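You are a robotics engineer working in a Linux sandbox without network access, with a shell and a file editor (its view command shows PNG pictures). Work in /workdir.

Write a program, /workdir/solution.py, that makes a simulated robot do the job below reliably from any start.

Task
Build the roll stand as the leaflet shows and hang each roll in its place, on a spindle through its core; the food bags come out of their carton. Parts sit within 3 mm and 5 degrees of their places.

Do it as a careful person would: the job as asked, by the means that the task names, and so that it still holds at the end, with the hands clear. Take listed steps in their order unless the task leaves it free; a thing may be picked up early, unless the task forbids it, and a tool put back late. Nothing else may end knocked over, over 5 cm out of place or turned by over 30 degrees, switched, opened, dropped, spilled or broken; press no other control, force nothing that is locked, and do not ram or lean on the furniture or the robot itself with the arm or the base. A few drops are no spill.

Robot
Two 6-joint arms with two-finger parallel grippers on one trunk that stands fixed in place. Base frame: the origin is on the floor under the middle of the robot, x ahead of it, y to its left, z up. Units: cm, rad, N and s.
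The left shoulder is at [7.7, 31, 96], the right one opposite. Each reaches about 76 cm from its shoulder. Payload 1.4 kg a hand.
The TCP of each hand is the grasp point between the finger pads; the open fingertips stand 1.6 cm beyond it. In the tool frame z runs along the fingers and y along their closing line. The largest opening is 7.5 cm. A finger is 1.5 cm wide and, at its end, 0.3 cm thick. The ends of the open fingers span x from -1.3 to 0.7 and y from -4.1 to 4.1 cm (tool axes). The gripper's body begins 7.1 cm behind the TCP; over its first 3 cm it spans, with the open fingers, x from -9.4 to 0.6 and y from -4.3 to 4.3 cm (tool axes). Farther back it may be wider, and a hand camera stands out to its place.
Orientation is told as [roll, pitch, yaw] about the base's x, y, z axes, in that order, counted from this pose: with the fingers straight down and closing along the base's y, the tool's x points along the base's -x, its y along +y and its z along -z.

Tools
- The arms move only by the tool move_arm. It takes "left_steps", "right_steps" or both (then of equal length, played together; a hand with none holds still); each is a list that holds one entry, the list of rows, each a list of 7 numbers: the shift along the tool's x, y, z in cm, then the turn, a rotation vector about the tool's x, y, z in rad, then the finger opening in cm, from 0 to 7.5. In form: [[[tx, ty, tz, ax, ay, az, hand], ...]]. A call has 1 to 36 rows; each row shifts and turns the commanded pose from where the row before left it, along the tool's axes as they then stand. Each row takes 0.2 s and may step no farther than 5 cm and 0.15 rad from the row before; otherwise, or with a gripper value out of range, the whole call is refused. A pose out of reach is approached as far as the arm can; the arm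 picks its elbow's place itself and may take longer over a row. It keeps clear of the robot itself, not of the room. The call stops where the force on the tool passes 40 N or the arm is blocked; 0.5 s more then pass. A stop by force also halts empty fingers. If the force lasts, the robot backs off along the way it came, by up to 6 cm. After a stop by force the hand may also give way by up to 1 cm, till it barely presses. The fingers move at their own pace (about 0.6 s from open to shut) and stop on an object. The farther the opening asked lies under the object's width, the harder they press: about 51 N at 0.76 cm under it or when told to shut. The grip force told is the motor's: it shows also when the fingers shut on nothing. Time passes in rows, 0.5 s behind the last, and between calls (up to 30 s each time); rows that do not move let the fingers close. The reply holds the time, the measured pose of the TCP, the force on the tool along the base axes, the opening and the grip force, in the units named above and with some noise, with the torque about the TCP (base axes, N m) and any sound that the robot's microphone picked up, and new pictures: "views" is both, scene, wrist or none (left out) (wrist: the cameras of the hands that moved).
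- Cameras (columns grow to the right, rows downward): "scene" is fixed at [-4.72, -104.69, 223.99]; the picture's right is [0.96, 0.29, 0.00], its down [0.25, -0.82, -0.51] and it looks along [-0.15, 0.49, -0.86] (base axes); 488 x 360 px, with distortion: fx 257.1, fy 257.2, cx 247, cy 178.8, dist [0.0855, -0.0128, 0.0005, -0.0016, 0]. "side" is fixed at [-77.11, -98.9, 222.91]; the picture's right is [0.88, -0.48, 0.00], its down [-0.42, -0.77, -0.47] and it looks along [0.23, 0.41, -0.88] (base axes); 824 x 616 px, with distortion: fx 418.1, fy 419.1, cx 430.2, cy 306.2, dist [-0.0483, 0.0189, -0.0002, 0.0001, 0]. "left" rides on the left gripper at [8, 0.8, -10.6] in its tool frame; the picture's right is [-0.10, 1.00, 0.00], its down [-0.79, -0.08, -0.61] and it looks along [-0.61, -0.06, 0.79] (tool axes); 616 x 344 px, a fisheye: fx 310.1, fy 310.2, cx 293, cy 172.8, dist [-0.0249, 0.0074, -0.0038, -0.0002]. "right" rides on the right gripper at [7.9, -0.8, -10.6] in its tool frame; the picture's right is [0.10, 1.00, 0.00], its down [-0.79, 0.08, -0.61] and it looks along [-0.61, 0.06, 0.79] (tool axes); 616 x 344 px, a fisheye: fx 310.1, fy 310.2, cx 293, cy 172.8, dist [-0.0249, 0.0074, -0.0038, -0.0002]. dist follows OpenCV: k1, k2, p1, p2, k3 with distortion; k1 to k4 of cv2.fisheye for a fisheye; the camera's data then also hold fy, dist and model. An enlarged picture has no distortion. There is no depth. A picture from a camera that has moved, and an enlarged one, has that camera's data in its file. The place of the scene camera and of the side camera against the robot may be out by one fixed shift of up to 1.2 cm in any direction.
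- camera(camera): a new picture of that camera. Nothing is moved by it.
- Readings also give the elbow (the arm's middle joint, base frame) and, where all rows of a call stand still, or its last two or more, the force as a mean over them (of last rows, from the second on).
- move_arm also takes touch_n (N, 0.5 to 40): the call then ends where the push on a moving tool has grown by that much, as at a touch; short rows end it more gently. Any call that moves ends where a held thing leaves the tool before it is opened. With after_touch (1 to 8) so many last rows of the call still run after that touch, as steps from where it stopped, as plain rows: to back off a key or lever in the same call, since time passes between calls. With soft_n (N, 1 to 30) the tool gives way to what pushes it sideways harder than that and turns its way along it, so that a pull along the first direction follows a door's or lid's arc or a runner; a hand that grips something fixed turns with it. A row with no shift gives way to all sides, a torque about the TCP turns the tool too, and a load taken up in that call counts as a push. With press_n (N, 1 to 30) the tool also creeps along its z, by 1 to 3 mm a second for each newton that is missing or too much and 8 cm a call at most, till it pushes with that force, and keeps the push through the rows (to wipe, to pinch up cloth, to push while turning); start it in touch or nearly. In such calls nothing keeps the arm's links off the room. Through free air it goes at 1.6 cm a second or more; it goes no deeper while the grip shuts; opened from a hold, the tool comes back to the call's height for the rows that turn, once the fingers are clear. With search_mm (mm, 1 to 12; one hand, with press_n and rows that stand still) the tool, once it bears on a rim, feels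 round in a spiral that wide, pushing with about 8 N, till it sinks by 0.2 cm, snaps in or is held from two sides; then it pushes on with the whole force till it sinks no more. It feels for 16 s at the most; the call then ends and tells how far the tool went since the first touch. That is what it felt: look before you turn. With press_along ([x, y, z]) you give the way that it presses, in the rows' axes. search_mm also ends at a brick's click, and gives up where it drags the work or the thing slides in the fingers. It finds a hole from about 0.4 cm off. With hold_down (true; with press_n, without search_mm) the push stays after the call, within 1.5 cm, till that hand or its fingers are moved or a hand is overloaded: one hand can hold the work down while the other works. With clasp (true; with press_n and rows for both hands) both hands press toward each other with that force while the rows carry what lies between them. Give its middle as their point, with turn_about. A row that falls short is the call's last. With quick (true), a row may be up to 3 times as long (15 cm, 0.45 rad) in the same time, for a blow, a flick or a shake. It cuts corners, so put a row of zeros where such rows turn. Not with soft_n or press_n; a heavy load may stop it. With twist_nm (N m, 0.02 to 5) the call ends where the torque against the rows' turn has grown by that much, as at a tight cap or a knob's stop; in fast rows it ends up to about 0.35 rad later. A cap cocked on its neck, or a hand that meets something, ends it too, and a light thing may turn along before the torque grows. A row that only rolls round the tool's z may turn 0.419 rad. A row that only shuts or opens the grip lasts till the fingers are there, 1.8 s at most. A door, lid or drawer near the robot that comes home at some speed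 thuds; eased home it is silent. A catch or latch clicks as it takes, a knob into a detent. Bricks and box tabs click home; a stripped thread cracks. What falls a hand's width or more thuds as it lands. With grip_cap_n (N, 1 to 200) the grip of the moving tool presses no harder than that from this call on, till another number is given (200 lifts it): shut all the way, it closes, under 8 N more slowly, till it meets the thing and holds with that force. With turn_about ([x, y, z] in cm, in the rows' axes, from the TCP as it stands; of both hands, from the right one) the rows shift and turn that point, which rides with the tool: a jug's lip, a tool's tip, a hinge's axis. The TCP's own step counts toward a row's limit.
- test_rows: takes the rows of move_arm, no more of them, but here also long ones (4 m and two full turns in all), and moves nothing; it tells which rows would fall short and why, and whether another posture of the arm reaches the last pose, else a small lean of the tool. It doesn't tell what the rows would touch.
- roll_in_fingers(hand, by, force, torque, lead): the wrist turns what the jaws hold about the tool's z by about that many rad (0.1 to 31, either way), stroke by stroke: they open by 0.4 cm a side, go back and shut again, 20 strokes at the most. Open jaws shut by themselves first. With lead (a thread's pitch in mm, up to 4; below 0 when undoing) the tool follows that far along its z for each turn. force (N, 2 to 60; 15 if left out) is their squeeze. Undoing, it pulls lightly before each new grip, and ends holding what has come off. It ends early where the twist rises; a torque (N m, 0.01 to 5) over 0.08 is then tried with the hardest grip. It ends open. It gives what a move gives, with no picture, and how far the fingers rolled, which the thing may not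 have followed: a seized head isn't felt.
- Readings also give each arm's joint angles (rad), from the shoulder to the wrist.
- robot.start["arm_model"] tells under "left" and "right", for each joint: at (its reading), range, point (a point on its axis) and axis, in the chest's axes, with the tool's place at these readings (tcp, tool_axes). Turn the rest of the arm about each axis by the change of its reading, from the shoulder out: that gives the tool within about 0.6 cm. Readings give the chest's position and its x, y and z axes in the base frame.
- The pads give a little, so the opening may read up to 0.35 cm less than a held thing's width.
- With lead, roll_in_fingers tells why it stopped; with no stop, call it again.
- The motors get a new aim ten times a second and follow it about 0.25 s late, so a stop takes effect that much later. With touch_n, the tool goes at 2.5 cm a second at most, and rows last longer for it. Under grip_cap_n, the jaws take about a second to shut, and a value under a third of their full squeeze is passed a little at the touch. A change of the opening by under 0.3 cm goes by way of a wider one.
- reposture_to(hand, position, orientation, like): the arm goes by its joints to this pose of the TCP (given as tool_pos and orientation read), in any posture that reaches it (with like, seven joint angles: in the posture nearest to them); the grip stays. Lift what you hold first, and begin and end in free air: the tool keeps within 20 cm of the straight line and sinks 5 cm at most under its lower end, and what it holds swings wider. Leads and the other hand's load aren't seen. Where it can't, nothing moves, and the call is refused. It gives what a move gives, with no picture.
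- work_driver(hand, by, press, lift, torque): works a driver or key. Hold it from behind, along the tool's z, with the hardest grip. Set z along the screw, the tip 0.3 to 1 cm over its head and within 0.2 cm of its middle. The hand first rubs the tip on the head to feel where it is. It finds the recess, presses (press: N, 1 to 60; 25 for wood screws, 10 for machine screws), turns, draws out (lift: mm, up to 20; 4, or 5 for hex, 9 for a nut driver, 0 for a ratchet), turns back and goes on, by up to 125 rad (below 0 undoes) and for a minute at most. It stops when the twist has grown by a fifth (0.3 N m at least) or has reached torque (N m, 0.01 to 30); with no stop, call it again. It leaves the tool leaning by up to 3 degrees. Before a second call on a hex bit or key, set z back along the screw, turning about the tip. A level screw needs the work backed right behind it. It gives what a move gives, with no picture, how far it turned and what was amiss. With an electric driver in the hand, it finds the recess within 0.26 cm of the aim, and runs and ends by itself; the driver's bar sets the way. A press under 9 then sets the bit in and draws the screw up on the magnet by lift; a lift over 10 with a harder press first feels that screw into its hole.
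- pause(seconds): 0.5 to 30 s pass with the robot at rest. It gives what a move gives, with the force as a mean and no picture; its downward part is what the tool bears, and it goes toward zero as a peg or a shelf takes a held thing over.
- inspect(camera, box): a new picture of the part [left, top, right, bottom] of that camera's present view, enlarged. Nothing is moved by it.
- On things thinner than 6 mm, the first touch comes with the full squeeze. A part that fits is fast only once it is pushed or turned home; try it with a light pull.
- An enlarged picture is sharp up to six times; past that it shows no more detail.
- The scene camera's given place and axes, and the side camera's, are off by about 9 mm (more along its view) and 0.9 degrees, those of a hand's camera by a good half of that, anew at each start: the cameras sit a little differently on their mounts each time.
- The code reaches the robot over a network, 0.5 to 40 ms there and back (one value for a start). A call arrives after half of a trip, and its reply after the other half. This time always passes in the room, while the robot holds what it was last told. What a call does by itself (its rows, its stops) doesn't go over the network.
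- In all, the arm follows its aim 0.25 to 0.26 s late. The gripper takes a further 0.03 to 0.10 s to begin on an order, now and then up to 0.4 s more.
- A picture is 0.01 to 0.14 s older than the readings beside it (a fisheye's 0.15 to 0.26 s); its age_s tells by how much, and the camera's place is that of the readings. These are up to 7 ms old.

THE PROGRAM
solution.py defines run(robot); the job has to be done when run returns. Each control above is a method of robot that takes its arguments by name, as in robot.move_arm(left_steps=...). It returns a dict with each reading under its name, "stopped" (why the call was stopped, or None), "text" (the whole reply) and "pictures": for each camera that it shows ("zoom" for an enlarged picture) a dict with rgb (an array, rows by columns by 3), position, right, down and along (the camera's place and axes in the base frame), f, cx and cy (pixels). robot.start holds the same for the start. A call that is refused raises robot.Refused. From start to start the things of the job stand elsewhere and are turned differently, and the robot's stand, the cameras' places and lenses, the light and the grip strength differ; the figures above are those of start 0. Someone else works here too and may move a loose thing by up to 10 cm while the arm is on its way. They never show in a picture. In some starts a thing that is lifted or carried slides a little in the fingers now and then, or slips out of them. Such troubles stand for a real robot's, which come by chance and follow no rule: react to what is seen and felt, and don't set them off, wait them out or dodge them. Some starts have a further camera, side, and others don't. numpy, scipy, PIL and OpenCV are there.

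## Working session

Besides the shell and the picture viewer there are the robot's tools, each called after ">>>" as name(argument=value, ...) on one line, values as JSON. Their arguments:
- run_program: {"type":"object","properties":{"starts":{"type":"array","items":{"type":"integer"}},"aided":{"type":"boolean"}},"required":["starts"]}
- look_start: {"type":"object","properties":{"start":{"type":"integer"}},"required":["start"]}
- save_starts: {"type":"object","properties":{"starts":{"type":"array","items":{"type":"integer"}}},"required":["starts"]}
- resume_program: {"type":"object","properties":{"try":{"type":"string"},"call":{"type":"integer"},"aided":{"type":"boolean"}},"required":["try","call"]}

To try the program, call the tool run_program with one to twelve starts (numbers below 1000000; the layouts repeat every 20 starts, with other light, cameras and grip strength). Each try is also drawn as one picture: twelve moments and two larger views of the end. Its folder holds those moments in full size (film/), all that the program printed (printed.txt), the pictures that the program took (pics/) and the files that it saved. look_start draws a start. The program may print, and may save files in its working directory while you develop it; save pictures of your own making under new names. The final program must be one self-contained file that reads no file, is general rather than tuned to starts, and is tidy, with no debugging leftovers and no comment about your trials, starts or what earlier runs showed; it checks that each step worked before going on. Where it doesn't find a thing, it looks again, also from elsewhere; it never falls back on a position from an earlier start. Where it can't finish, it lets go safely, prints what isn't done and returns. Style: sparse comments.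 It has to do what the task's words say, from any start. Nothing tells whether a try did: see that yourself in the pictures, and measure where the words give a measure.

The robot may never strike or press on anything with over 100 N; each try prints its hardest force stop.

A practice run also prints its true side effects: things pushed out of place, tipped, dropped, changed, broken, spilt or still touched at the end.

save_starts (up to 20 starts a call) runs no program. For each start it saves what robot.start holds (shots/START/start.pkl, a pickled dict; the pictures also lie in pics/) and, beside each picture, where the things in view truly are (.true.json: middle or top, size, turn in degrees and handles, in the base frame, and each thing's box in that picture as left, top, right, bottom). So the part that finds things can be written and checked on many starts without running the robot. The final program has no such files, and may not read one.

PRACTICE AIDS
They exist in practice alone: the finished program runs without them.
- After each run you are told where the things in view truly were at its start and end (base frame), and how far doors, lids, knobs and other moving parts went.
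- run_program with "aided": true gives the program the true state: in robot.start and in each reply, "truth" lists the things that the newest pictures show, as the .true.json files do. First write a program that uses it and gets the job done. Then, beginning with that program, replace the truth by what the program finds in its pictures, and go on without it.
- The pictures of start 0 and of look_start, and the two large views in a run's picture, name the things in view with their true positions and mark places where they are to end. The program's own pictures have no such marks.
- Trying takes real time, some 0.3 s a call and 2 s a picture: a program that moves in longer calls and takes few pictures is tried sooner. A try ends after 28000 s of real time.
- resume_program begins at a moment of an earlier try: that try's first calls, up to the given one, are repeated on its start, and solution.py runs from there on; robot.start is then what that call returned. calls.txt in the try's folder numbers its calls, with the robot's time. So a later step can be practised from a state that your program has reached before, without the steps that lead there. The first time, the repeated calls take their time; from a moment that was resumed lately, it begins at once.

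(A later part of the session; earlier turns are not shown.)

```bash
cd /workdir && cat src/e_cell.py
```

```text
# ---------------------------------------------------------------- moving

FAR = 7.5
JOINT_LEVERS = np.array([45, 50, 35, 25, 22, 15])


def clearance(points, parts, radius=0.0, far=FAR):
    """For each set of balls of this radius, how far it stays from the parts, up to far."""
    gaps = np.full(len(points), far + radius)
    low, high = points.min(1) - gaps[:, None], points.max(1) + gaps[:, None]
    for part in parts:
        pose, shape = part.pose, part.shape
        corners = apply(pose, box(*np.c_[shape.low, shape.high].ravel()))
        rows = np.flatnonzero(((low < corners.max(0)) & (high > corners.min(0))).all(1))
        local = apply(inv(pose), points[rows])
        row, k = np.nonzero(np.maximum(shape.low - local, local - shape.high).max(2) < gaps[rows, None])
        for some in np.array_split(np.arange(len(row)), len(row) // 5000 + 1):
            np.minimum.at(gaps, rows[row[some]], shape.distance(local[row[some], k[some]]))
    return gaps - radius


class Cell:
    """The robot among the things that it knows of."""

    def __init__(self, robot):
        self.robot = robot
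        self.hands = self.left, self.right = [Hand(name, robot.start) for name in ("left", "right")]
        self.board, self.trunk = Part("board", BOARD, np.eye(4)), Part("trunk", TRUNK, np.eye(4))
        shapes = {"rack": RACK, "chocks": CHOCKS, "leaflet": LEAFLET, "table": TABLE, "wall": WALL}
        self.fixtures = [self.board, self.trunk] + [Part(*item, np.eye(4), self.board) for item in shapes.items()]
        self.things, self.missing = [], []

    def other(self, hand):
        return self.left if hand is self.right else self.right

    def limbs(self, *hands):
        """The parts of these arms, and what they carry."""
        return [p for hand in hands for p in hand.body + hand.arm + [t for t in self.things if t.rides(hand)]]

    def still(self):
        return self.fixtures + [t for t in self.things if not any(t.rides(hand) for hand in self.hands)]

    def call(self, control, **arguments):
        reply = getattr(self.robot, control)(**arguments)
        for hand in self.hands:
            hand.read(reply)
        return reply

    def send(self, hand, poses, **options):
        """Commands these poses in turn. Returns None, or why the arm did not get through them."""
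        if apart(hand.command, poses[0], 30) > 4.4:
            poses = np.concatenate([line(hand.command, poses[0])[1:-1], poses])
        for some in np.array_split(poses, -(-len(poses) // 36)):
            steps = offset(np.concatenate([hand.command[None], some[:-1]]), some)
            rows = np.c_[steps, np.full(len(steps), hand.opening)].tolist()
            reply = self.call("move_arm", **{hand.name + "_steps": [rows]}, **options)
            hand.command = some[-1]
            if reply["stopped"] or "as far as the arm can" in reply["text"]:
                hand.command = hand.reading
                return reply["stopped"] or "out of reach"
        return None

    def follow(self, hand, path, pace, free=True, **options):
        """Goes along joint angles. In free air, what the arm falls short by is added to later commands."""
        stopped = self.send(hand, hand.rows(path, pace), **options)
        if free and not stopped:
            hand.lag = np.clip(hand.lag + 0.7 * (path[-1] - hand.q), -0.06, 0.06)
        self.check_hold(hand)
        return stopped

    def check_hold(self, hand):
        if hand.held and hand.width < 0.5 * hand.girth:
            part, hand.held = hand.held, None
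            self.forget(part)
            raise Trouble(f"the {part.name} slipped out of the {hand.name} hand")

    def forget(self, part):
        """The part, and what goes with it, is no longer where it was thought to be."""
        part.put(part.pose, self.board)
        lost = [part] + [thing for thing in self.things if thing.rides(part) and thing is not part]
        self.things = [thing for thing in self.things if thing not in lost]
        self.missing += lost

    def contents(self, part):
        return [thing for thing in self.things if thing.holder is part]

    def reframe(self, rod, pose):
        """Gives a round part other axes, and leaves it and its contents where they are."""
        inside = [(thing, thing.pose) for thing in self.contents(rod)]
        rod.doubt = carried(rod.doubt, inv(rod.pose) @ pose)
        rod.put(pose, rod.holder)
        for thing, kept in inside:
            thing.put(kept, rod)

    def relax(self, hand):
        """Stops pressing on whatever the hand touches."""
        self.follow(hand, np.array([hand.q] * 2), 1.0, free=False)

    def slide(self, hand, *targets, pace=1.5, **options):
        """Goes along straight lines."""
        return self.follow(hand, hand.way_to(*targets), pace, **options)

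    def settle(self, hand, target, within=0.15, lever=10.0, way=-Z):
        """Goes to a pose in free air till the readings agree. Each go has a run-up, so that friction acts alike."""
        goal, before = hand.solve(np.array([target, along(-way) @ target]))[0]
        before = goal + np.copysign(np.maximum(abs(before - goal), hand.FRICTION), before - goal)
        for attempt in range(5):
            if apart(hand.pose, target, lever) < within * 1.15 ** attempt:
                return
            stopped = self.follow(hand, np.vstack([hand.way_to(hand.pose_at(before)), goal]), 0.8)
            if stopped:
                raise Trouble(f"the {hand.name} hand was stopped: {stopped}")

    def jaws(self, hand, opening, **options):
        hand.opening = float(np.clip(opening, 0, OPEN))
        self.send(hand, np.array([hand.command] * 3), **options)

    def skin(self, hand):
        """Points all over the gripper and its load, in the tool's axes."""
        loads = [apply(inv(hand.pose) @ t.pose, t.shape.skin) for t in self.things if t.rides(hand)]
        return np.vstack([finger_skin(hand.width), BODY_SKIN] + loads)

    def gaps(self, hand, q, skin=None, parts=None, far=FAR):
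        """For each row of joint angles, how far arm and skin stay from the parts, up to far."""
        skin = self.skin(hand) if skin is None else skin
        parts = self.still() + self.limbs(self.other(hand)) if parts is None else parts
        bones = clearance(hand.bones(q), [part for part in parts if part is not self.trunk], ARM_RADIUS, far)
        return np.minimum(clearance(apply(hand.pose_at(q), skin), parts, far=far), bones)

    def level(self, hand):
        """Whether something lies loose in the hand's load, so that it must not tilt."""
        return bool(hand.held and self.contents(hand.held))

    def route(self, hand, goal, margin):
        """A free path of joint angles to the goal, or None. It keeps the margin but for near its ends."""
        straight = self.level(hand)
        ends = np.array([hand.q, hand.solve(goal)[0]])
        slack = np.minimum(self.gaps(hand, ends) - 0.3, margin)
        share = np.clip(RANDOM.uniform(-0.4, 1.4, (160, 1)), 0, 1)
        if straight:
            between = nudge(hand.pose, share * offset(hand.pose, goal))
        else:
            between = hand.pose_at(ends[0] + share * (ends[1] - ends[0]) + RANDOM.normal(0, 0.12, (160, 6)))
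        aside = RANDOM.uniform((-18, -16, -4), (10, 16, 24), (160, 3)) * RANDOM.uniform(0.2, 1, (160, 1))
        q, room = hand.solve(along(aside) @ between)
        nodes = np.vstack([ends, q[room > 0.02]])

        def leg(a, b):
            if straight:
                path, room = hand.solve(line(hand.pose_at(a), hand.pose_at(b), step=2.0))
            else:
                path, room = np.linspace(a, b, int(np.linalg.norm((b - a) * JOINT_LEVERS) / 1.8) + 2), np.ones(3)
            away = np.linalg.norm((path[:, None] - ends) * JOINT_LEVERS, axis=2)
            need = np.minimum((slack + 0.1 * away).min(1), margin)
            return path if (room[1:-1] > 0).all() and (self.gaps(hand, path, far=margin + 0.1) >= need).all() else None

        legs = {(0, 1): leg(*ends)}
        if legs[0, 1] is not None:
            return legs[0, 1]
        nodes = np.vstack([ends, nodes[2:][self.gaps(hand, nodes[2:], far=margin + 0.1) > margin]])
        cost = cdist(nodes * JOINT_LEVERS, nodes * JOINT_LEVERS) + 4
        while len(legs) < 120:
            before = dijkstra(cost, indices=0, return_predecessors=True)[1]
            if before[1] < 0:
                break
            way = [1]
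            while way[0]:
                way.insert(0, before[way[0]])
            for a, b in zip(way, way[1:]):
                if (a, b) not in legs:
                    legs[a, b] = leg(nodes[a], nodes[b])
                if legs[a, b] is None:
                    cost[a, b] = cost[b, a] = 0
                    near = np.linalg.norm((nodes[:, None] - nodes[[a, b]]) * JOINT_LEVERS, axis=2) < 10
                    cost[np.ix_(*near.T)] *= 1.3
                    break
            else:
                return np.vstack([legs[pair] for pair in zip(way, way[1:])])
        return None

    def go(self, hand, goal, margin=2.5):
        """Goes to a pose around whatever is in the way."""
        if hand.reaches(goal) < -0.01:
            raise Trouble(f"the {hand.name} hand cannot reach its goal")
        self.make_room(hand, goal[None])
        for share in (1.0, 0.8, 0.5):
            path = self.route(hand, goal, margin * share)
            if path is not None:
                stopped = self.follow(hand, path, 2.0 if self.level(hand) else 2.6 if hand.held else 3.6)
                if stopped:
                    raise Trouble(f"the {hand.name} hand was stopped: {stopped}")
                return
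            if not self.other(hand).held:
                self.park(self.other(hand))
        raise Trouble(f"no free way for the {hand.name} hand")

    def make_room(self, hand, poses):
        """Parks the other hand if it is empty and near these poses."""
        other = self.other(hand)
        if not other.held and self.gaps(hand, hand.solve(poses)[0], parts=self.limbs(other)).min() < 2.5:
            self.park(other)

    def park(self, hand):
        y, yaw = grid(np.arange(26, 50, 4.0), (-0.4, 0, 0.4))
        poses = flat_pose(25, hand.side * y, 104, yaw) @ FINGERS_DOWN
        q, room = hand.solve(poses)
        goal = poses[np.argmax(np.minimum(self.gaps(hand, q), 5) + 0.1 * y - abs(yaw) - 99 * (room < 0.02))]
        if apart(hand.pose, goal) < 3:
            return
        for margin in (3.0, 2.0, 1.0):
            path = self.route(hand, goal, margin)
            if path is not None and not self.follow(hand, path, 3.0):
                return
        raise Trouble(f"the {hand.name} hand cannot get out of the way")
```

```bash
cd /workdir && cat src/f_sight.py
```

```text
# ---------------------------------------------------------------- finding

# How unsure a part's pose is: when it has just been seen, when it may have been nudged, and when it has been found.
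SEEN = spread(0.06, 0.06, 0.02, 0.05, 0.05, 0.2)
NUDGED = spread(0.35, 0.3, 0.06, 0.2, 0.2, 1.2)
FOUND = spread(0.9, 0.5, 0.06, 0.2, 0.2, 2.0)
ROLLING = spread(0, 0, 0.1, 0, 0.5, 0)
DROPPED = spread(0, 0, 0.5, 8.0, 2.5, 0)
GRIPPED = spread(0.3, 0.08, 0.3, 0.8, 2.0, 0.7)
REGIONS = [(-20, 14, -58, -34), (-20, 16, -42, -14), (-17, 17, -17, 17), (-17, 17, 14, 44), (-17, 20, 38, 57),
           (12, 36, 0, 44)]
CONTAINERS = {"white": ["carton"], "spindle": list(ROLLS)}
CELL = 0.4
TABLE_X, TABLE_Y = np.arange(-26, 40, CELL), np.arange(-66, 61, CELL)


def racked(board):
    """The parts that the board's racks hold."""
    places = [("panel", PANEL, RACK_PANELS, 0.3), ("rail", RAIL, RACK_RAILS, 0.8), ("spindle", SPINDLE, RACK_SPINDLES, 1.8)]
    return [Part(name, shape, shift(0, y, z), board) for name, shape, ys, z in places for y in ys]


def laid_out(board):
    """The loose things at the places that the board has for them."""
    rolls = [Part(name, shape, shift(0, CRADLES[name], shape.radius), board) for name, shape in ROLLS.items()]
    return [Part("base", BASE, shift(), board), Part("carton", CARTON, shift(0.3, CRADLES["white"]), board)] + rolls[:3]


def rests(part):
    """The places in the board's racks and cradles for a part of this kind."""
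    if part.name in ROLLS:
        return shift(0, list(CRADLES.values())[:3], part.shape.radius)
    return np.array([other.place for other in racked(None) + laid_out(None) if other.name == part.name])


def lying(part, cov):
    """A covariance in level axes, told in the axes of a part that may lie on its side."""
    return carried(cov, inv(unspun(part.pose)) @ part.pose)


def unsure(part):
    """How far a part may be from where it was last seen, if it has crept a little."""
    crept = carried(GRIPPED, part.place) if isinstance(part.holder, Hand) else lying(part, NUDGED)
    return crept if part.doubt is None else crept + part.doubt


def loosened(part, cov):
    """A round part has no turn about its axis to find, but may lie a little higher or lower."""
    if not isinstance(part.shape, Rod):
        return cov
    return (cov + ROLLING) * np.outer([1, 1, 1, 0, 1, 1], [1, 1, 1, 0, 1, 1])


def likeness(part, views, parts):
    """How far the pixels that should show a part have its colour, up to 1. White is told from silver by its light."""
    colours, lights = [np.zeros(1)], [np.zeros(1)]
    for view in views:
        uv = view.grid(4).reshape(-1, 2)
        uv = uv[cast(view.pose, view.rays(uv), [part])[1] == 0]
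        uv = uv[cast(view.pose, view.rays(uv), [part] + parts + view.blockers)[1] == 0]
        colours.append(sample(view.colours, uv) @ (AKIN[np.unique(part.shape.colours)].max(0) > 0.55))
        green = view.rgb[view.colours[..., GREEN] > 0.7]
        if len(green) > 500:
            lights.append(sample(view.rgb, uv)[:, 1] / np.percentile(green[:, 1], 70))
    white = np.clip((np.percentile(np.concatenate(lights), 30) - 0.9) / 0.35, 0, 1)
    return min(1, np.concatenate(colours).mean() / 0.5) * {"white": white, "silver": 1 - white}.get(part.name, 1)


class Watcher(Cell):
    """Finds the things, and keeps track of them and of the hands."""

    def __init__(self, robot):
        super().__init__(robot)
        self.recent = []

    def forget(self, part):
        super().forget(part)
        self.recent = []

    def parts(self):
        return self.still() + self.limbs(*self.hands)

    def named(self, name):
        return [thing for thing in self.things if thing.name == name]

    def shoot(self, *hands, balance=False):
        rows = {hand.name + "_steps": [[[0.0] * 6 + [hand.opening]]] for hand in hands}
        pictures = self.call("move_arm", views="wrist", **rows)["pictures"]
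        for hand in hands:
            self.check_hold(hand)
            hand.gains = white_balance(pictures[hand.name]) if balance else hand.gains
        return [View(pictures[hand.name], hand.camera, hand.gains) for hand in hands]

    def look(self, hands, loose=(), views=None):
        """Fits the hands and the loose parts to new pictures; loose tells what is unsure beyond the usual."""
        views = views or self.shoot(*hands)
        wanted, loose = [self.board] + self.things, dict(loose)
        shown = [thing for thing in self.things if thing.doubt is not None and any(
            view.shows(apply(inv(view.pose) @ thing.pose, thing.shape.skin)).any() for view in views)]
        doubts = {thing: loosened(thing, loose.get(thing, thing.doubt)) for thing in shown + list(loose)}
        fit = Fit(views, self.parts(), wanted, {**{hand: hand.doubt() for hand in hands}, **doubts})
        fit.good = True
        for hand, view in zip(hands, views):
            count, share = fit.support([part for part in wanted if not part.rides(hand)], view)
            if count > 30 and share > 0.5:
                hand.learn(fit.doubt(hand))
            else:
                fit.good = False
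        for thing in doubts:
            count, share = fit.support([part for part in self.things if part.rides(thing)])
            if share > 0.5 and count > 15 and (fit.good or thing in loose):
                thing.doubt = fit.doubt(thing) + SEEN
            elif thing not in loose:
                fit.undo(thing)
        return fit

    def recheck(self, hands, doubts, views=None):
        """Looks at parts. Returns the fit if each is about where it was thought to be; wider doubts get a second go."""
        views, movers = views or self.shoot(*hands), [*doubts, *hands]
        before = [mover.place for mover in movers]
        for scale in (1, 9):
            fit = self.look(hands, {part: scale * doubt for part, doubt in doubts.items()}, views)
            if all(fit.shows(part) for part in doubts):
                return fit
            for mover, place in zip(movers, before):
                mover.place = place
        return None

    def vantage(self, hand, groups, span=(19, 32), margin=3.0, steep=0.5, unlike=(), avoid=()):
        """The tool pose from which this hand's camera sees each group of points best."""
        points = np.vstack(groups)
        share = block_diag(*[np.full((len(group), 1), 1 / len(group)) for group in groups])
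        middle, count = points.mean(0), 3000
        bearing = np.arctan2(*(middle - hand.shoulder())[1::-1])
        yaw, tip, lean = RANDOM.uniform((-1.9, -0.6, -0.4), (1.9, 0.6, 0.9), (count, 3)).T
        poses = turn(Z, bearing + yaw) @ turn(X, tip) @ turn(Y, -lean) @ FINGERS_DOWN
        aim = hand.lens.rays(hand.lens.centre + RANDOM.uniform((-190, -125), (190, -10), (count, 2)))
        seen = apply(hand.camera.place, aim * RANDOM.uniform(*span, (count, 1)))
        poses[:, :3, 3] = middle - np.einsum("nij,nj->ni", poses[:, :3, :3], seen)
        q, room = hand.solve(poses)
        keep = (room > 0.06) & (poses[:, 2, 3] > BOARD_Z + margin)
        poses, q = np.concatenate([hand.pose[None], poses[keep]]), np.vstack([hand.q, q[keep]])
        eyes = poses @ hand.camera.place
        p = apply(inv(eyes), points)
        worth = hand.lens.shows(p, 12) * np.minimum(1.0, span[0] / np.linalg.norm(p, axis=2))
        worth *= np.clip(unit(eyes[:, None, :3, 3] - points)[..., 2] / steep, 0, 1) ** 3
        worth *= in_sight(hand.camera.pose, p.reshape(-1, 3), self.limbs(hand)).reshape(worth.shape)
        toil = 0.002 * np.linalg.norm((q - hand.q) * JOINT_LEVERS, axis=1)
        for eye in unlike:
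            toil += 0.6 * np.exp(-np.linalg.norm(eyes[:, :3, 3] - eye[:3, 3], axis=1) / 10)

        def merit(k):
            return np.log(worth[k] @ share + 0.02).mean(-1) - toil[k]

        order = []
        for some in np.array_split(np.argsort(-merit(np.arange(len(q)))), len(q) // 150 + 1):
            if len(order) < 50:
                some = some[self.gaps(hand, q[some], parts=self.limbs(self.other(hand)) + list(avoid), far=4.5) > 4]
                order += list(some[self.gaps(hand, q[some], parts=self.still(), far=margin + 0.5) > margin])
        if not order:
            raise Trouble(f"the {hand.name} camera has no place to look from")
        order = order[:70]
        screens = self.still() + self.limbs(self.other(hand))
        for k in order:
            worth[k] *= in_sight(eyes[k], p[k], screens)
        return poses[order[np.argmax(merit(order))]]

    def watch(self, hand, groups, **options):
        goal = self.vantage(hand, groups, **options)
        if apart(goal, hand.pose) > 0.1:
            self.go(hand, goal)

    def patch(self, x0, x1, y0, y1):
        """Points over a part of the table, given in the board's axes."""
        x, y = grid(np.linspace(x0, x1, 5), np.linspace(y0, y1, 6))
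        return apply(self.board.pose, np.c_[x, y, np.full(len(x), 3.0)])

    def calibrate(self, hand, view):
        """Finds how the camera sits on its mount, from the outline of the fingers. Tells whether it did."""
        marks = outline(view, hand.body, hand.fingers)
        points = apply(inv(view.pose), marks["point"])
        out = 2.5 * marks["normal"] * marks["lit"][:, None]
        light = np.log(view.rgb.mean(-1) + 8)

        def contrast(d):
            uv = view.pixels(points - d[:, None])
            return np.tanh(sample(light, uv + out) - sample(light, uv - out)).mean(1)

        hand.camera.place = hand.camera.place @ along(climb(contrast, [1.8] * 3))
        uv = outline(view, hand.body, hand.fingers)["uv"]
        (left, top), (right, bottom) = np.clip([uv.min(0) - 12, uv.max(0) + 12], 0, view.size).astype(int).tolist()
        views = [view]
        for side in ([left, top, (left + right) // 2, bottom], [(left + right) // 2, top, right, bottom]):
            zoom = self.robot.inspect(camera=hand.name, box=side)["pictures"]["zoom"]
            views.append(View(zoom, hand.camera, hand.gains))
        fit = Fit(views, hand.body, hand.fingers, {hand.camera: spread(0.15, 0.15, 0.3, 0.1, 0.1, 0.4)})
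        return fit.support(hand.fingers)[1] > 0.65

    def sight_board(self, hand, view, guess, widths):
        """Roughly where the board lies and how the camera is tilted, by the colours; and how well they match."""
        eye, uv = view.pose, view.grid(9).reshape(-1, 2)
        rays = view.rays(uv)
        keep = np.isinf(cast(eye, rays, self.limbs(*self.hands))[0]) & (rays @ eye[2, :3] < -0.25) & (rays[:, 2] > 0.5)
        rays, seen = rays[keep], sample(view.colours, uv[keep]).argmax(1)
        ahead = eye[:3, :3] @ unit(np.array([0, -0.3, 1]))
        pivot = along(eye[:3, 3] + ahead * (BOARD_Z - eye[2, 3]) / ahead[2])
        nominal = Part("board", BOARD, shift())
        fixed = [nominal, Part("leaflet", LEAFLET, shift())] + racked(nominal)
        spots = np.column_stack(grid(np.arange(-30, 50, 0.8), np.arange(-80, 80, 0.8), 0.0))

        def chances(source, scene):
            colour = cast(along(source), unit(spots - source), scene)[2].reshape(100, 200)
            return (AKIN / AKIN.sum(1, keepdims=True))[np.where(colour == OTHER, GREY, colour)]

        def score(d):
            camera = inv(nudge(pivot, d) @ inv(pivot) @ guess) @ eye
            slant = rays @ np.swapaxes(camera[:, :3, :3], 1, 2)
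            ground = camera[:, None, :2, 3] - slant[..., :2] / slant[..., 2:] * camera[:, None, 2:3, 3]
            cell = np.clip(((ground - spots[0, :2]) / 0.8).round(), 0, (99, 199)).astype(int)
            return odds[cell[..., 0], cell[..., 1], seen].mean(1)

        for blur, widths in ((2.5, [*widths[:2], 0.1, 0.01, 0.01, widths[2]]), (1.2, [4, 4, 2.5, 0.1, 0.1, 0.1]),
                             (0.7, [2, 2, 1.5, 0.05, 0.05, 0.05])):
            bare, full = (chances((inv(guess) @ eye)[:3, 3], scene) for scene in (fixed, fixed + laid_out(nominal)))
            loose = cv2.GaussianBlur(np.maximum(full - bare, 0), (0, 0), 4)
            chance = cv2.GaussianBlur(bare, (0, 0), blur) * (1 - loose.sum(-1, keepdims=True)) + loose
            odds = np.log(chance + 0.02)
            best = climb(score, widths)
            merit, guess = score(best[None])[0], nudge(pivot, best) @ inv(pivot) @ guess
        level = nudge(along(eye[:3, 3]), np.r_[0, 0, 0, np.cross(guess[:3, 2], Z)]) @ along(-eye[:3, 3])
        board = flat_pose(*(level @ guess)[:2, 3], BOARD_Z, heading(level @ guess))
        return board, board @ inv(guess) @ eye, merit

    def take_bearings(self, hand, first):
        """Calibrates a camera and ties its hand to the board. The first hand also fixes the board's place."""
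        self.jaws(hand, 6.0)
        tried, calibrated = [], False
        for _ in range(5):
            strip = [self.patch(-17, 14, y, y + 30) for y in (-45, -15, 15)]
            self.watch(hand, strip, span=(36, 48), margin=7.0, steep=0.7, unlike=tried)
            view, = self.shoot(hand, balance=True)
            calibrated = calibrated or self.calibrate(hand, view)
            board, eye, _ = self.sight_board(hand, view, self.board.pose, (6, 6, 0.12))
            self.board.place = board if first else self.board.place
            before, prior = (hand.mean, hand.cov), hand.doubt()
            hand.place = self.board.pose @ inv(board) @ eye @ inv(hand.camera.place)
            hand.learn(0.25 * prior)
            fit = self.look([hand], views=[view])
            tried.append(view.pose)
            if calibrated and fit.good and fit.support([self.board] + self.things)[1] > 0.65:
                return view.frozen(self.limbs(*self.hands))
            hand.mean, hand.cov = before
        raise Trouble(f"the {hand.name} camera does not find the board")

    def traces(self, views, height):
        """From above, what the known things leave unexplained: colours, and edges as doubled angles."""
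        x, y = grid(TABLE_X, TABLE_Y)
        spots = apply(self.board.pose, np.c_[x, y, self.ground(x, y) + height])
        total, weights = 0, 0.01
        for view in views:
            uv = view.grid(3)
            which = cast(view.pose, view.rays(uv).reshape(-1, 3), self.still() + view.blockers)[1].reshape(uv.shape[:2])
            free = sum(cv2.erode(np.float32(which == k), np.ones((3, 3))) for k, part in enumerate(self.still())
                       if part.name in ("board", "table"))
            p = apply(inv(view.pose), spots).reshape(len(TABLE_X), -1, 3)
            uv, far = view.pixels(p), np.linalg.norm(p, axis=-1)
            weight = view.shows(p) * sample(free, (uv - 1) / 3) ** 2
            weight = (weight * ((view.pose[2, 3] - BOARD_Z - height) * 35 / far ** 2) ** 4)[..., None]
            a, b = np.gradient(np.log(sample(view.rgb, uv) + 20), axis=(0, 1))
            edges = np.stack([(a * a - b * b).sum(-1), 2 * (a * b).sum(-1)], -1)
            edges /= (a * a + b * b).sum(-1, keepdims=True) + 0.004
            total, weights = total + weight * np.dstack([edges, sample(view.colours, uv)]), weights + weight
        return np.float32(total / weights), np.float32(0.01 / weights[..., 0])

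    @staticmethod
    def ground(x, y):
        """The height of the board or the table, in the board's axes."""
        return np.where((x > BOARD.low[0]) & (abs(y) < BOARD.high[1]), 0, TABLE_Z - BOARD_Z)

    def likely_places(self, views, shape, stance, count):
        """Poses in the board's axes at which something of this shape's size and colour seems to lie in this stance."""
        length, width, height = abs(apply(stance, shape.high - shape.low)) / 2
        traces, unseen = self.traces(views, height)
        colour = traces[..., 2:] @ AKIN[np.unique(shape.colours)].max(0) + 0.4 * unseen
        reach = int(np.hypot(length + 2, width + 2) / CELL)
        x, y = np.mgrid[-reach:reach + 1, -reach:reach + 1] * CELL
        angles, scores = np.arange(48) * np.pi / 48, []
        for angle in angles:
            u, v = x * np.cos(angle) + y * np.sin(angle), y * np.cos(angle) - x * np.sin(angle)
            lengthwise = -traces[..., 0] * np.cos(2 * angle, dtype="f") - traces[..., 1] * np.sin(2 * angle, dtype="f")

            def mean(image, mask):
                return cv2.filter2D(image, -1, np.float32(mask / mask.sum()), borderType=cv2.BORDER_CONSTANT)

            sides = [mean(lengthwise, (abs(u) < length) & (abs(v - s * (width + 0.1)) < 0.4)) for s in (-1, 1)]
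            ends = mean(-lengthwise, (abs(abs(u) - length) < 0.5) & (abs(v) < width))
            inside = mean(colour, (abs(u) < length) & (abs(v) < 0.85 * width))
            out = np.maximum((abs(u) - length) / 2, abs(v) - width - 0.2)
            scores.append(inside * (np.minimum(*sides) + 0.4 * ends + inside - mean(colour, (out > 0.2) & (out < 1))))
        scores, places = np.array(scores) * (TABLE_X > BOARD.low[0])[:, None], []
        for _ in range(count):
            k, i, j = np.unravel_index(scores.argmax(), scores.shape)
            scores[np.arange(k - 3, k + 4) % 48, max(i - 5, 0):i + 6, max(j - 5, 0):j + 6] = -9
            floor = self.ground(TABLE_X[i], TABLE_Y[j]) + height
            for flip in (0, np.pi)[:1 + (shape in (CARTON, PANEL, BASE))]:
                pose = flat_pose(TABLE_X[i], TABLE_Y[j], floor, angles[k] + flip)
                places.append(pose @ stance @ along(-(shape.high + shape.low) / 2))
        return places

    def candidates(self, part, views):
        """Likely places with their doubts. One that reaches into a rack is raised to lie on it."""
        heights = np.arange(0, 2.5, 0.25)
        for stance in turn(X, [0, np.pi / 2, -np.pi / 2][:3 if part.shape in (PANEL, RAIL) else 1]):
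            for place in self.likely_places(views, part.shape, stance, 5):
                skins = apply(self.board.pose @ raised(place, heights), part.shape.skin)
                height = heights[np.argmax(clearance(skins, self.fixtures, far=0.1) > -0.3)]
                yield raised(place, height), FOUND + DROPPED * (height > 0)

    def family(self, part):
        """A part and what is fixed in it."""
        return [part] + [thing for thing in self.things + self.missing if thing.holder is part and thing.doubt is None]

    def try_place(self, part, views, doubt):
        """Fits a part to frozen views, and tells how well it shows there, up to about 1."""
        points, family = apply(part.pose, part.shape.skin), self.family(part)
        views = [view for view in views if view.shows(apply(inv(view.pose), points)).mean() > 0.15]
        views = sorted(views, key=lambda view: np.linalg.norm(view.pose[:3, 3] - part.pose[:3, 3]))[:3]
        if not views:
            return 0.0
        others = [other for other in self.still() if other not in family]
        doubts = {part: loosened(part, doubt), **{view.camera: spread(*[0.05] * 3, *[0.1] * 3) for view in views}}
        fit = Fit(views, others + family, family, doubts)
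        for view in views:
            fit.undo(view.camera)
        (count, share), (ends, end_share) = (fit.support(family, across=a, clear=0.2) for a in (False, True))
        part.doubt = fit.doubt(part) + 4 * SEEN
        merit = 0.7 * share * min(1, count / 30) + 0.3 * end_share * min(1, ends / 8)
        return merit * (0.5 + 0.5 * likeness(part, views, others + family[1:]))

    def plausible(self, part):
        """Whether a part rests on something, and does not run through another thing."""
        skin = apply(part.pose, part.shape.skin)[None]
        solid = [thing for thing in self.things if thing.name not in CONTAINERS.get(part.name, ())]
        return clearance(skin, solid)[0] > -0.45 and clearance(skin, self.fixtures + self.things)[0] < 0.8

    def detect(self, part, views, guesses):
        """Looks for a missing part in these views, first at the guessed places. Tells whether it is there."""
        holder, tries = part.holder, [(0.6, part.place, part.doubt)]
        part.holder = self.board
        for group in ([(place, FOUND) for place in guesses], self.candidates(part, views)):
            for part.place, doubt in group:
                merit = self.try_place(part, views, lying(part, doubt))
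                tries.append((merit * self.plausible(part), part.place, part.doubt))
                if tries[-1][0] > 0.9:
                    break
            if best_of(tries)[0] > 0.8:
                break
        merit, part.place, part.doubt = best_of(tries)
        part.holder = self.board if merit > 0.6 else holder
        return merit > 0.6

    def relocate(self, part, views, bias):
        """Searches these views for a part that has pivoted in the fingers or has slid along itself."""
        views = [view.frozen([limb for limb in self.limbs(*self.hands) if not limb.rides(part)]) for view in views]
        searches = [grid(0, np.arange(-10, 10.1, 2))]
        if part.holder in self.hands:
            searches.insert(0, grid(np.radians(np.arange(-63, 64, 7)), 0))
        for pivots, slides in searches:
            start, doubt, tries = part.place, 5 * unsure(part), [(0.45, part.place, part.doubt)]
            for pivot, slide in zip(pivots, slides):
                part.place = turn(Y, pivot) @ start @ shift(slide)
                merit = self.try_place(part, views, doubt) + bias * (pivot == slide == 0)
                tries.append((merit, part.place, part.doubt))
            _, part.place, part.doubt = best_of(tries)

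    def scan(self, region):
        """Adds a view of this part of the table to the recent ones."""
        patch = self.patch(*region)
        hand = min(self.hands, key=lambda h: np.linalg.norm(patch.mean(0) - h.shoulder()) + 25 * bool(h.held))
        if not hand.held:
            self.jaws(hand, OPEN)
        self.make_room(hand, (along(patch.mean(0) + 15 * Z) @ FINGERS_DOWN)[None])
        self.watch(hand, [patch], span=(28, 44), margin=5.0, steep=0.85, unlike=[view.pose for view in self.recent])
        fit = self.look([hand])
        if fit.good:
            self.recent = self.recent[-5:] + [fit.views[0].frozen(self.limbs(*self.hands))]

    def find(self, part, guesses):
        """Looks for a missing part in the recent views, then from one place after another, outward from the first guess."""
        x, y = np.clip(guesses[0][:2, 3], (-6, -48), (12, 44))
        regions = sorted(REGIONS, key=lambda r: abs(np.mean(r[2:]) - y))
        for region in [(x - 16, x + 16, y - 13, y + 13)] * 2 + regions[:2] + regions + [None]:
            if self.recent and self.detect(part, self.recent, guesses):
                family = self.family(part)
                self.things += family
                self.missing = [thing for thing in self.missing if thing not in family]
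                return True
            if region:
                self.scan(region)
        return False

    def find_board(self):
        guess = flat_pose(47, 0, BOARD_Z, 0)
        sights = [self.sight_board(hand, hand.lens, guess, (22, 28, 0.25)) for hand in self.hands]
        self.board.place = max(sights, key=lambda sight: sight[2])[0]
        self.things = racked(self.board)
        self.recent = [self.take_bearings(self.left, True), self.take_bearings(self.right, False)]

    def place_trunk(self):
        """The room's axes are tied to the board; this puts the robot's body where the shoulders are in them."""
        left, right = self.left.shoulder(), self.right.shoulder()
        middle = (left + right - self.left.chain.points[0] - self.right.chain.points[0]) / 2
        self.trunk.place = flat_pose(*middle[:2], 0, np.arctan2(right[0] - left[0], left[1] - right[1]))
```

```bash
cd /workdir && cat src/g_skills.py
```

```text
# ---------------------------------------------------------------- handling

TOUCH = 22
SQUEEZE = {"carton": 14, **dict.fromkeys(ROLLS, 35)}
LEANS = np.arange(-0.2, 0.91, 0.1)
EDGEWAYS = (-np.pi / 2, np.pi / 2)
NO_WAY = -np.inf, None


def grips(xs, zs, leans, spins=0.0, best=(0.0, 0.2), weights=(0.06, 0.6)):
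    """Tool poses across a part, in its axes, and what each costs for straying from the best x and lean.

    Both count forward, away from the hand's camera.
    """
    x, z, lean, flip, spin = grid(xs, zs, leans, (0, np.pi), spins)
    poses = turn(X, spin) @ turn(Z, flip) @ shift(x, 0, z) @ turn(Y, -lean) @ FINGERS_DOWN
    cost = weights[0] * abs(x - best[0]) + weights[1] * abs(lean - best[1]) + 0.4 * (z - z.min()) + 0.6 * abs(spin)
    return poses, cost


def usual_grips(part):
    if part.shape is PANEL:
        poses, cost = grips((-10.3, -6.5, -5.6, -4.7, -1.2, 0, 1.2, 4.7, 5.6), 0, LEANS, best=(1.5, 0.3), weights=(0.08, 0.6))
        return shift(z=panel_top(poses[:, 0, 3]) - 2.4) @ poses, cost
    if part.shape is RAIL:
        faces = grips(np.arange(-9, 9.1, 1.5), 2.1, LEANS)
        edges = grips(np.arange(-1.2, 1.3, 0.3), 0.2, (-0.1, 0, 0.1, 0.2), EDGEWAYS, best=(0, 0))
        return np.vstack([faces[0], shift(z=1.6) @ edges[0]]), np.r_[faces[1], edges[1] - 0.8]
    if part.shape is CARTON:
        return grips(np.arange(-4, 4.1, 1), 3.4, LEANS, best=(-2, 0.2))
    if part.shape is SPINDLE:
        return grips(np.arange(-4, 4.1, 2), (0.4, 1.15), LEANS, (-0.4, 0, 0.4))
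    return grips(np.arange(-8, 8.1, 1), 0.3, LEANS[:10], (-0.4, 0, 0.4), best=(-3, 0.4), weights=(0.1, 0.8))


def girth(part, grasps):
    """The part's width between the pads."""
    edgeways = (abs(grasps[..., 2, 1]) > 0.7) & (not isinstance(part.shape, Rod))
    return np.where(edgeways, part.shape.high[2], 2 * part.shape.high[1])


def backed(grasps, distance):
    """Grips drawn straight off the part."""
    away = unit(np.cross(grasps[..., :3, 1], X))
    away *= -np.sign((away * grasps[..., :3, 2]).sum(-1, keepdims=True))
    return along(away * np.asarray(distance)[..., None]) @ grasps


def ends_of(part):
    """Points on each end of a part."""
    skin = part.shape.skin
    return [apply(part.pose, skin[side * skin[:, 0] > 0.6 * part.shape.high[0]][::3]) for side in (-1, 1)]


class Worker(Watcher):
    """Picks things up, passes them from hand to hand and puts them down."""

    def around(self, part):
        return [other for other in self.still() if not other.rides(part)]

    def ease(self, hand, part, places, grasps):
        """How well the hand gets at the part with each grip at each place: 1 is well, 0 is only just."""
        places, grasps = np.broadcast_arrays(places, grasps)
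        tools = places @ grasps
        ease = np.minimum(hand.reaches(tools, raised(tools, 6.5), places @ backed(grasps, 5)) / 0.14, 1)
        k = ease > 0
        if k.any():
            fingers = apply(tools[k], finger_skin(np.minimum(girth(part, grasps[k]) + 0.7, OPEN)))
            ease[k] = np.minimum(ease[k], (clearance(fingers, self.around(part), far=0.5) + 0.15) / 0.6)
            k = ease > 0
        if k.any():
            ease[k] = np.minimum(ease[k], self.gaps(hand, hand.solve(tools[k])[0], BODY_SKIN, self.around(part), 2.2) / 2.2)
        return ease

    def serves(self, hand, goals):
        """Whether the grip on the held part will do at these stages."""
        return all(self.ease(hand, hand.held, stage, inv(hand.held.place)).max() > 0 for stage in goals)

    def rate(self, hand, part, options, stages, enough=1):
        """The merit of each grip, up to 2; at least the best few are worked out. At each stage one pose has to serve."""
        grasps, cost = options
        room = np.min([np.ones(len(cost))] + [hand.reaches(stage[:, None] @ grasps).max(0) for stage in stages], axis=0)
        hope = np.where(room > 0.04, 2 * np.minimum(room / 0.14, 1) - cost, -np.inf)
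        order = np.argsort(-hope)[:np.isfinite(hope).sum()]
        merit = np.full(len(cost), -np.inf)
        for some in (order[k:k + 30] for k in range(0, len(order), 30)):
            if (merit > hope[some[0]]).sum() >= enough:
                break
            ease = np.minimum(clearance(apply(grasps[some], BODY_SKIN), [Part("", part.shape, shift())], far=1.4) - 0.2, 1)
            for stage in stages:
                k = ease > 0.3
                ease[k] = np.minimum(ease[k], self.ease(hand, part, stage[:, None], grasps[some[k]]).max(0))
            merit[some] = np.where(ease > 0.3, 2 * ease - cost[some], -np.inf)
        return merit

    def choose(self, hand, part, options, stages):
        """The merit of the best grip, and that grip."""
        merit = self.rate(hand, part, options, stages)
        return merit.max(), options[0][merit.argmax()]

    def sight(self, hands, part):
        """Tells whether a part shows where it was thought to be, or slid or pivoted from there."""
        views, watched = self.shoot(*hands), [part] + [part.holder] * (part.holder in self.things)

        def support():
            fit = self.recheck(hands, {thing: unsure(thing) for thing in watched}, views)
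            return fit and fit.support([part])[0] >= 25 and fit.support([part], across=True)

        ends = support()
        if ends and ends[0] >= 5 and ends[1] > 0.7:
            return True
        place, doubt = part.place, part.doubt
        self.relocate(part, views, 0.16 if ends and ends[0] < 5 else 0.05)
        if apart(place, part.place, 10) > 1.0 and support():
            return True
        part.place, part.doubt = place, doubt
        return bool(ends)

    def seek(self, hand, part):
        """Looks at a part with this hand's camera from one place after another. Returns which look showed it, or 0."""
        eyes, hands = [], [hand] + [self.other(hand)] * part.rides(self.other(hand))
        for attempt in range(1, 5):
            if self.sight(hands, part):
                return attempt
            eyes.append(hand.camera.pose)
            if attempt < 4:
                self.watch(hand, ends_of(part), span=(24, 36), steep=0.25 if len(hands) > 1 else 0.8, unlike=eyes)
        return 0

    def opening_for(self, hand, part, grasp):
        """The opening that leaves the fingers as far from the part as from its neighbours."""
        plays = np.r_[0.7, np.arange(1.0, 3.6, 0.5)]
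        openings = np.minimum(girth(part, grasp) + plays, OPEN)
        others = self.around(part) + [p for p in self.limbs(self.other(hand)) if not p.rides(part)]
        return openings[np.argmax(np.minimum(plays / 2, clearance(apply(part.pose @ grasp, finger_skin(openings)), others)))]

    def take(self, hand, part, grasp):
        """Looks at the part from just off it, comes in and shuts the fingers on it."""
        def off(distance):
            return part.pose @ backed(grasp, distance)

        self.jaws(hand, OPEN)
        gaps = np.arange(2.0, 12.0, 0.5)
        free = clearance(apply(off(gaps), finger_skin(OPEN)), self.still()) > 1.3
        gap = gaps[np.argmax(free & (clearance(apply(off(gaps), finger_skin(0.0)), [part]) > 1.3))]
        self.go(hand, off(gap + 1))
        self.settle(hand, off(gap), 0.5)
        expected, seen = part.pose, self.seek(hand, part)
        if not seen and part.holder not in self.hands:
            self.forget(part.holder if part.holder.shape is CARTON else part)
        if not seen or apart(expected, part.pose, 10) > 2.0:
            raise Trouble(f"the {part.name} is not where it was")
        if apart(hand.pose, off(gap), 10) > 1.2:
            self.go(hand, off(gap))
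            self.look([hand], {part: 4 * SEEN})
        opening, width = self.opening_for(hand, part, grasp), girth(part, grasp)
        self.jaws(hand, opening)
        self.settle(hand, off(gap - 0.8), 0.25)
        if self.slide(hand, off(0.15), touch_n=TOUCH):
            self.slide(hand, off(gap))
            raise Trouble(f"the fingers met something on their way to the {part.name}")
        self.settle(hand, off(0), 0.2, 5, way=(off(0) - off(1))[:3, 3])
        self.jaws(hand, 0, grip_cap_n=SQUEEZE.get(part.name, 200))
        if abs(hand.width + 0.1 - width) > 0.3 + 0.06 * width:
            self.jaws(hand, opening)
            self.slide(hand, off(gap))
            raise Trouble(f"the fingers did not close on the {part.name}")
        grasp = nudge(grasp, offset(grasp, inv(part.pose) @ hand.pose) * (1, 0, 1, 0, 1, 0))
        part.home = part.place if part.home is None else part.home
        part.holder, part.place, part.doubt = hand, inv(grasp), SEEN
        hand.held, hand.girth, self.recent = part, width, []

    def lift(self, hand):
        """Raises the held part till it is free."""
        part, heights = hand.held, np.arange(2.5, 9.0, 0.5)
        free = clearance(apply(raised(part.pose, heights), part.shape.skin), self.still()) > 1.5
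        if self.slide(hand, raised(hand.pose, heights[np.argmax(free)] + 0.5), touch_n=30):
            raise Trouble(f"the {part.name} is caught")

    def let_go(self, hand, holder):
        """Opens the fingers and draws them off the part, which stays with this holder."""
        part, hand.held, self.recent = hand.held, None, []
        grasp = inv(part.pose) @ hand.pose
        self.relax(hand)
        part.put(part.pose, holder)
        self.jaws(hand, self.opening_for(hand, part, grasp), grip_cap_n=200)
        poses = part.pose @ backed(grasp, np.arange(1.5, 9.0, 0.5))
        gaps = clearance(apply(poses, finger_skin(0.0)), self.still() + self.limbs(self.other(hand)), far=1.5)
        if self.slide(hand, poses[np.argmax(np.where(hand.reaches(poses) > -0.02, gaps, -9))], touch_n=TOUCH):
            raise Trouble(f"the {hand.name} hand is caught at the {part.name}")

    def carrying(self, hand, pose):
        """The tool pose that brings the held part to this pose."""
        return pose @ inv(hand.held.pose) @ hand.pose

    def put_down(self, hand, places):
        """Sets the held part down at the handiest of these places. If it has pivoted, being set down rights it."""
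        part = hand.held
        pivots = np.radians([0, -12, 12, -24, 24, -36, 36, -48, 48])
        skins = apply(self.board.pose @ raised(places, 0.6), part.shape.skin)
        free = clearance(skins, [thing for thing in self.things if not thing.rides(hand)], far=0.5)
        ease = self.ease(hand, part, self.board.pose @ places[:, None], inv(turn(Y, pivots) @ part.place))
        k, n = np.unravel_index(np.argmax(ease + 4 * free[:, None] - 1.5 * abs(pivots)), ease.shape)
        pose, pivot = self.board.pose @ places[k], turn(Y, pivots[n])
        self.go(hand, raised(pose @ inv(pivot @ part.place), 3.5 + 22 * abs(np.sin(pivots[n]))))
        self.look([hand], {part: 0.25 * unsure(part)})
        part.place = pivot @ part.place
        self.slide(hand, self.carrying(hand, raised(pose, 1.5)), pace=0.8, free=not n)
        if not n:
            self.settle(hand, self.carrying(hand, raised(pose, 1.0)), 0.25)
        self.slide(hand, self.carrying(hand, raised(pose, -0.1)), free=False, touch_n=TOUCH)
        self.let_go(hand, self.board)
        part.place, part.doubt = places[k], unsure(part)
        if isinstance(part.shape, Rod):
            self.reframe(part, unspun(part.pose))

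    def put_back(self, hand):
        """Sets the held part down in a rack or a cradle; the carton goes where it stood."""
        part = hand.held
        if part.shape is CARTON:
            return self.put_down(hand, part.home[None])
        x, flip, spin = grid((0, -3, 3), (0, np.pi), np.linspace(-np.pi, np.pi, 21) if isinstance(part.shape, Rod) else 0)
        return self.put_down(hand, (rests(part)[:, None] @ shift(x) @ turn(Z, flip) @ turn(X, spin)).reshape(-1, 4, 4))

    def meeting(self, first, second, merit):
        """A level frame in the air in which two hands can work together and which of their ways suits it, or None.

        Each of first and second is a hand with its tool poses in the frame's axes: a row of them for each way.
        """
        count = 20000
        x, y, z, yaw, spin = RANDOM.uniform((26, -22, 92, -np.pi, -1.5), (52, 22, 110, np.pi, 1.5), (count, 5)).T
        frames, way = flat_pose(x, y, z, yaw) @ turn(X, spin), RANDOM.integers(len(merit), size=count)
        k, room, toil = np.arange(count), np.full(count, 0.3), np.zeros(count)
        for hand, poses in (first, second):
            for step in range(poses.shape[1]):
                q, left = hand.solve(frames[k] @ poses[way[k], step])
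                room[k] = np.minimum(room[k], left)
                toil[k] += 0.003 * np.linalg.norm((q - hand.q) * JOINT_LEVERS, axis=1) / poses.shape[1]
                toil[k] += 0.5 * (frames[k] @ poses[way[k], step])[:, 2, 2] / poses.shape[1]
                k = k[room[k] > 0.08]
        (hand, poses), (other, others) = first, second
        for i in k[np.argsort(toil[k] - merit[way[k]] - 5 * room[k])][:300]:
            ghost = hand.ghost(frames[i] @ poses[way[i], 0])
            q, others_q = hand.solve(frames[i] @ poses[way[i]])[0], other.solve(frames[i] @ others[way[i]])[0]
            if (self.gaps(other, others_q, BODY_SKIN, ghost, 2.0).min() > 1.8 and all(
                    self.gaps(*arm, parts=self.still(), far=4.5).min() > 4 for arm in ((hand, q), (other, others_q)))):
                return frames[i], way[i]
        return None

    def plan_hand_over(self, giver, gives, takes):
        """From rated grips of both hands, the best way to pass a part: its merit, the two grips and the meeting pose."""
        pairs = np.column_stack(grid(*(np.flatnonzero(np.isfinite(merit)) for _, merit in (gives, takes))))
        if not len(pairs):
            return None
        i, j = RANDOM.permutation(pairs)[:1500].T
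        gripper = [Part("", p.shape, shift(y=side * 1.5)) for p, side in zip(giver.body, (-1, 1, 0, 0))]
        skin = np.vstack([finger_skin(OPEN), BODY_SKIN])[::2]
        gap = clearance(apply(inv(gives[0][i]) @ takes[0][j], skin), gripper, far=3.0)
        merit = np.where(gap > 1.5, 0.5 * (gives[1][i] - 2) + takes[1][j] + 0.4 * (gap - 3), -np.inf)
        k = np.argsort(-merit)[:min(np.isfinite(merit).sum(), 200)]
        gives, takes = gives[0][i[k]], takes[0][j[k]]
        found = len(k) and self.meeting((giver, backed(gives[:, None], (0, 4))),
                                        (self.other(giver), backed(takes[:, None], (0, 7))), merit[k])
        return (merit[k[found[1]]] - 0.4, gives[found[1]], takes[found[1]], found[0]) if found else None

    def plan_passing(self, first, part, takes, and_back):
        """The merit and the steps of passing a part on from this hand, and perhaps back, into one of these rated grips."""
        options, second, last = usual_grips(part), self.other(first), []
        if second.held or first.held not in (part, None):
            return NO_WAY
        if and_back:
            way = self.plan_hand_over(second, (options[0], self.rate(second, part, options, [], np.inf)), takes)
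            if not way:
                return NO_WAY
            takes, last = (way[1][None], np.array(way[:1])), [(first, *way[2:])]
        if first.held:
            gives = inv(part.place)[None], np.full(1, 2.0)
        else:
            gives = options[0], self.rate(first, part, options, [part.pose[None]], np.inf)
        way = self.plan_hand_over(first, gives, takes)
        return (way[0], [(first, way[1], None)] * (not first.held) + [(second, *way[2:])] + last) if way else NO_WAY

    def plan(self, part, options, goals, takers):
        """The best way to get a part into one of these hands with a grip that serves at the goals: merit and steps."""
        if part.holder in takers and self.serves(part.holder, goals):
            return 2.0, []
        ways = [NO_WAY]
        for hand in takers:
            if not hand.held and part.holder not in self.hands:
                merit, grasp = self.choose(hand, part, options, [part.pose[None], *goals])
                ways.append((merit, [(hand, grasp, None)]))
        if best_of(ways)[0] < 0.2:
            takes = {hand: (options[0], self.rate(hand, part, options, goals, np.inf)) for hand in takers}
            ways += [self.plan_passing(self.other(hand), part, takes[hand], False) for hand in takers]
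            for hand in takers * 3:
                if best_of(ways)[0] < -0.6 and (part.shape is not PANEL or part.holder is hand):
                    ways.append(self.plan_passing(hand, part, takes[hand], True))
        return best_of(ways) if np.isfinite(best_of(ways)[0]) else NO_WAY

    def fetch(self, part, steps):
        """Each step is a hand, its grip, and where the other hand is to offer the part if that has it."""
        if steps is None:
            raise Trouble(f"no hand can bring the {part.name} to its place")
        for hand, grasp, pose in steps:
            giver = self.other(hand)
            if pose is None:
                self.take(hand, part, grasp)
                self.lift(hand)
            else:
                self.go(giver, self.carrying(giver, pose))
                self.take(hand, part, grasp)
                self.let_go(giver, hand)
        return part.holder
```

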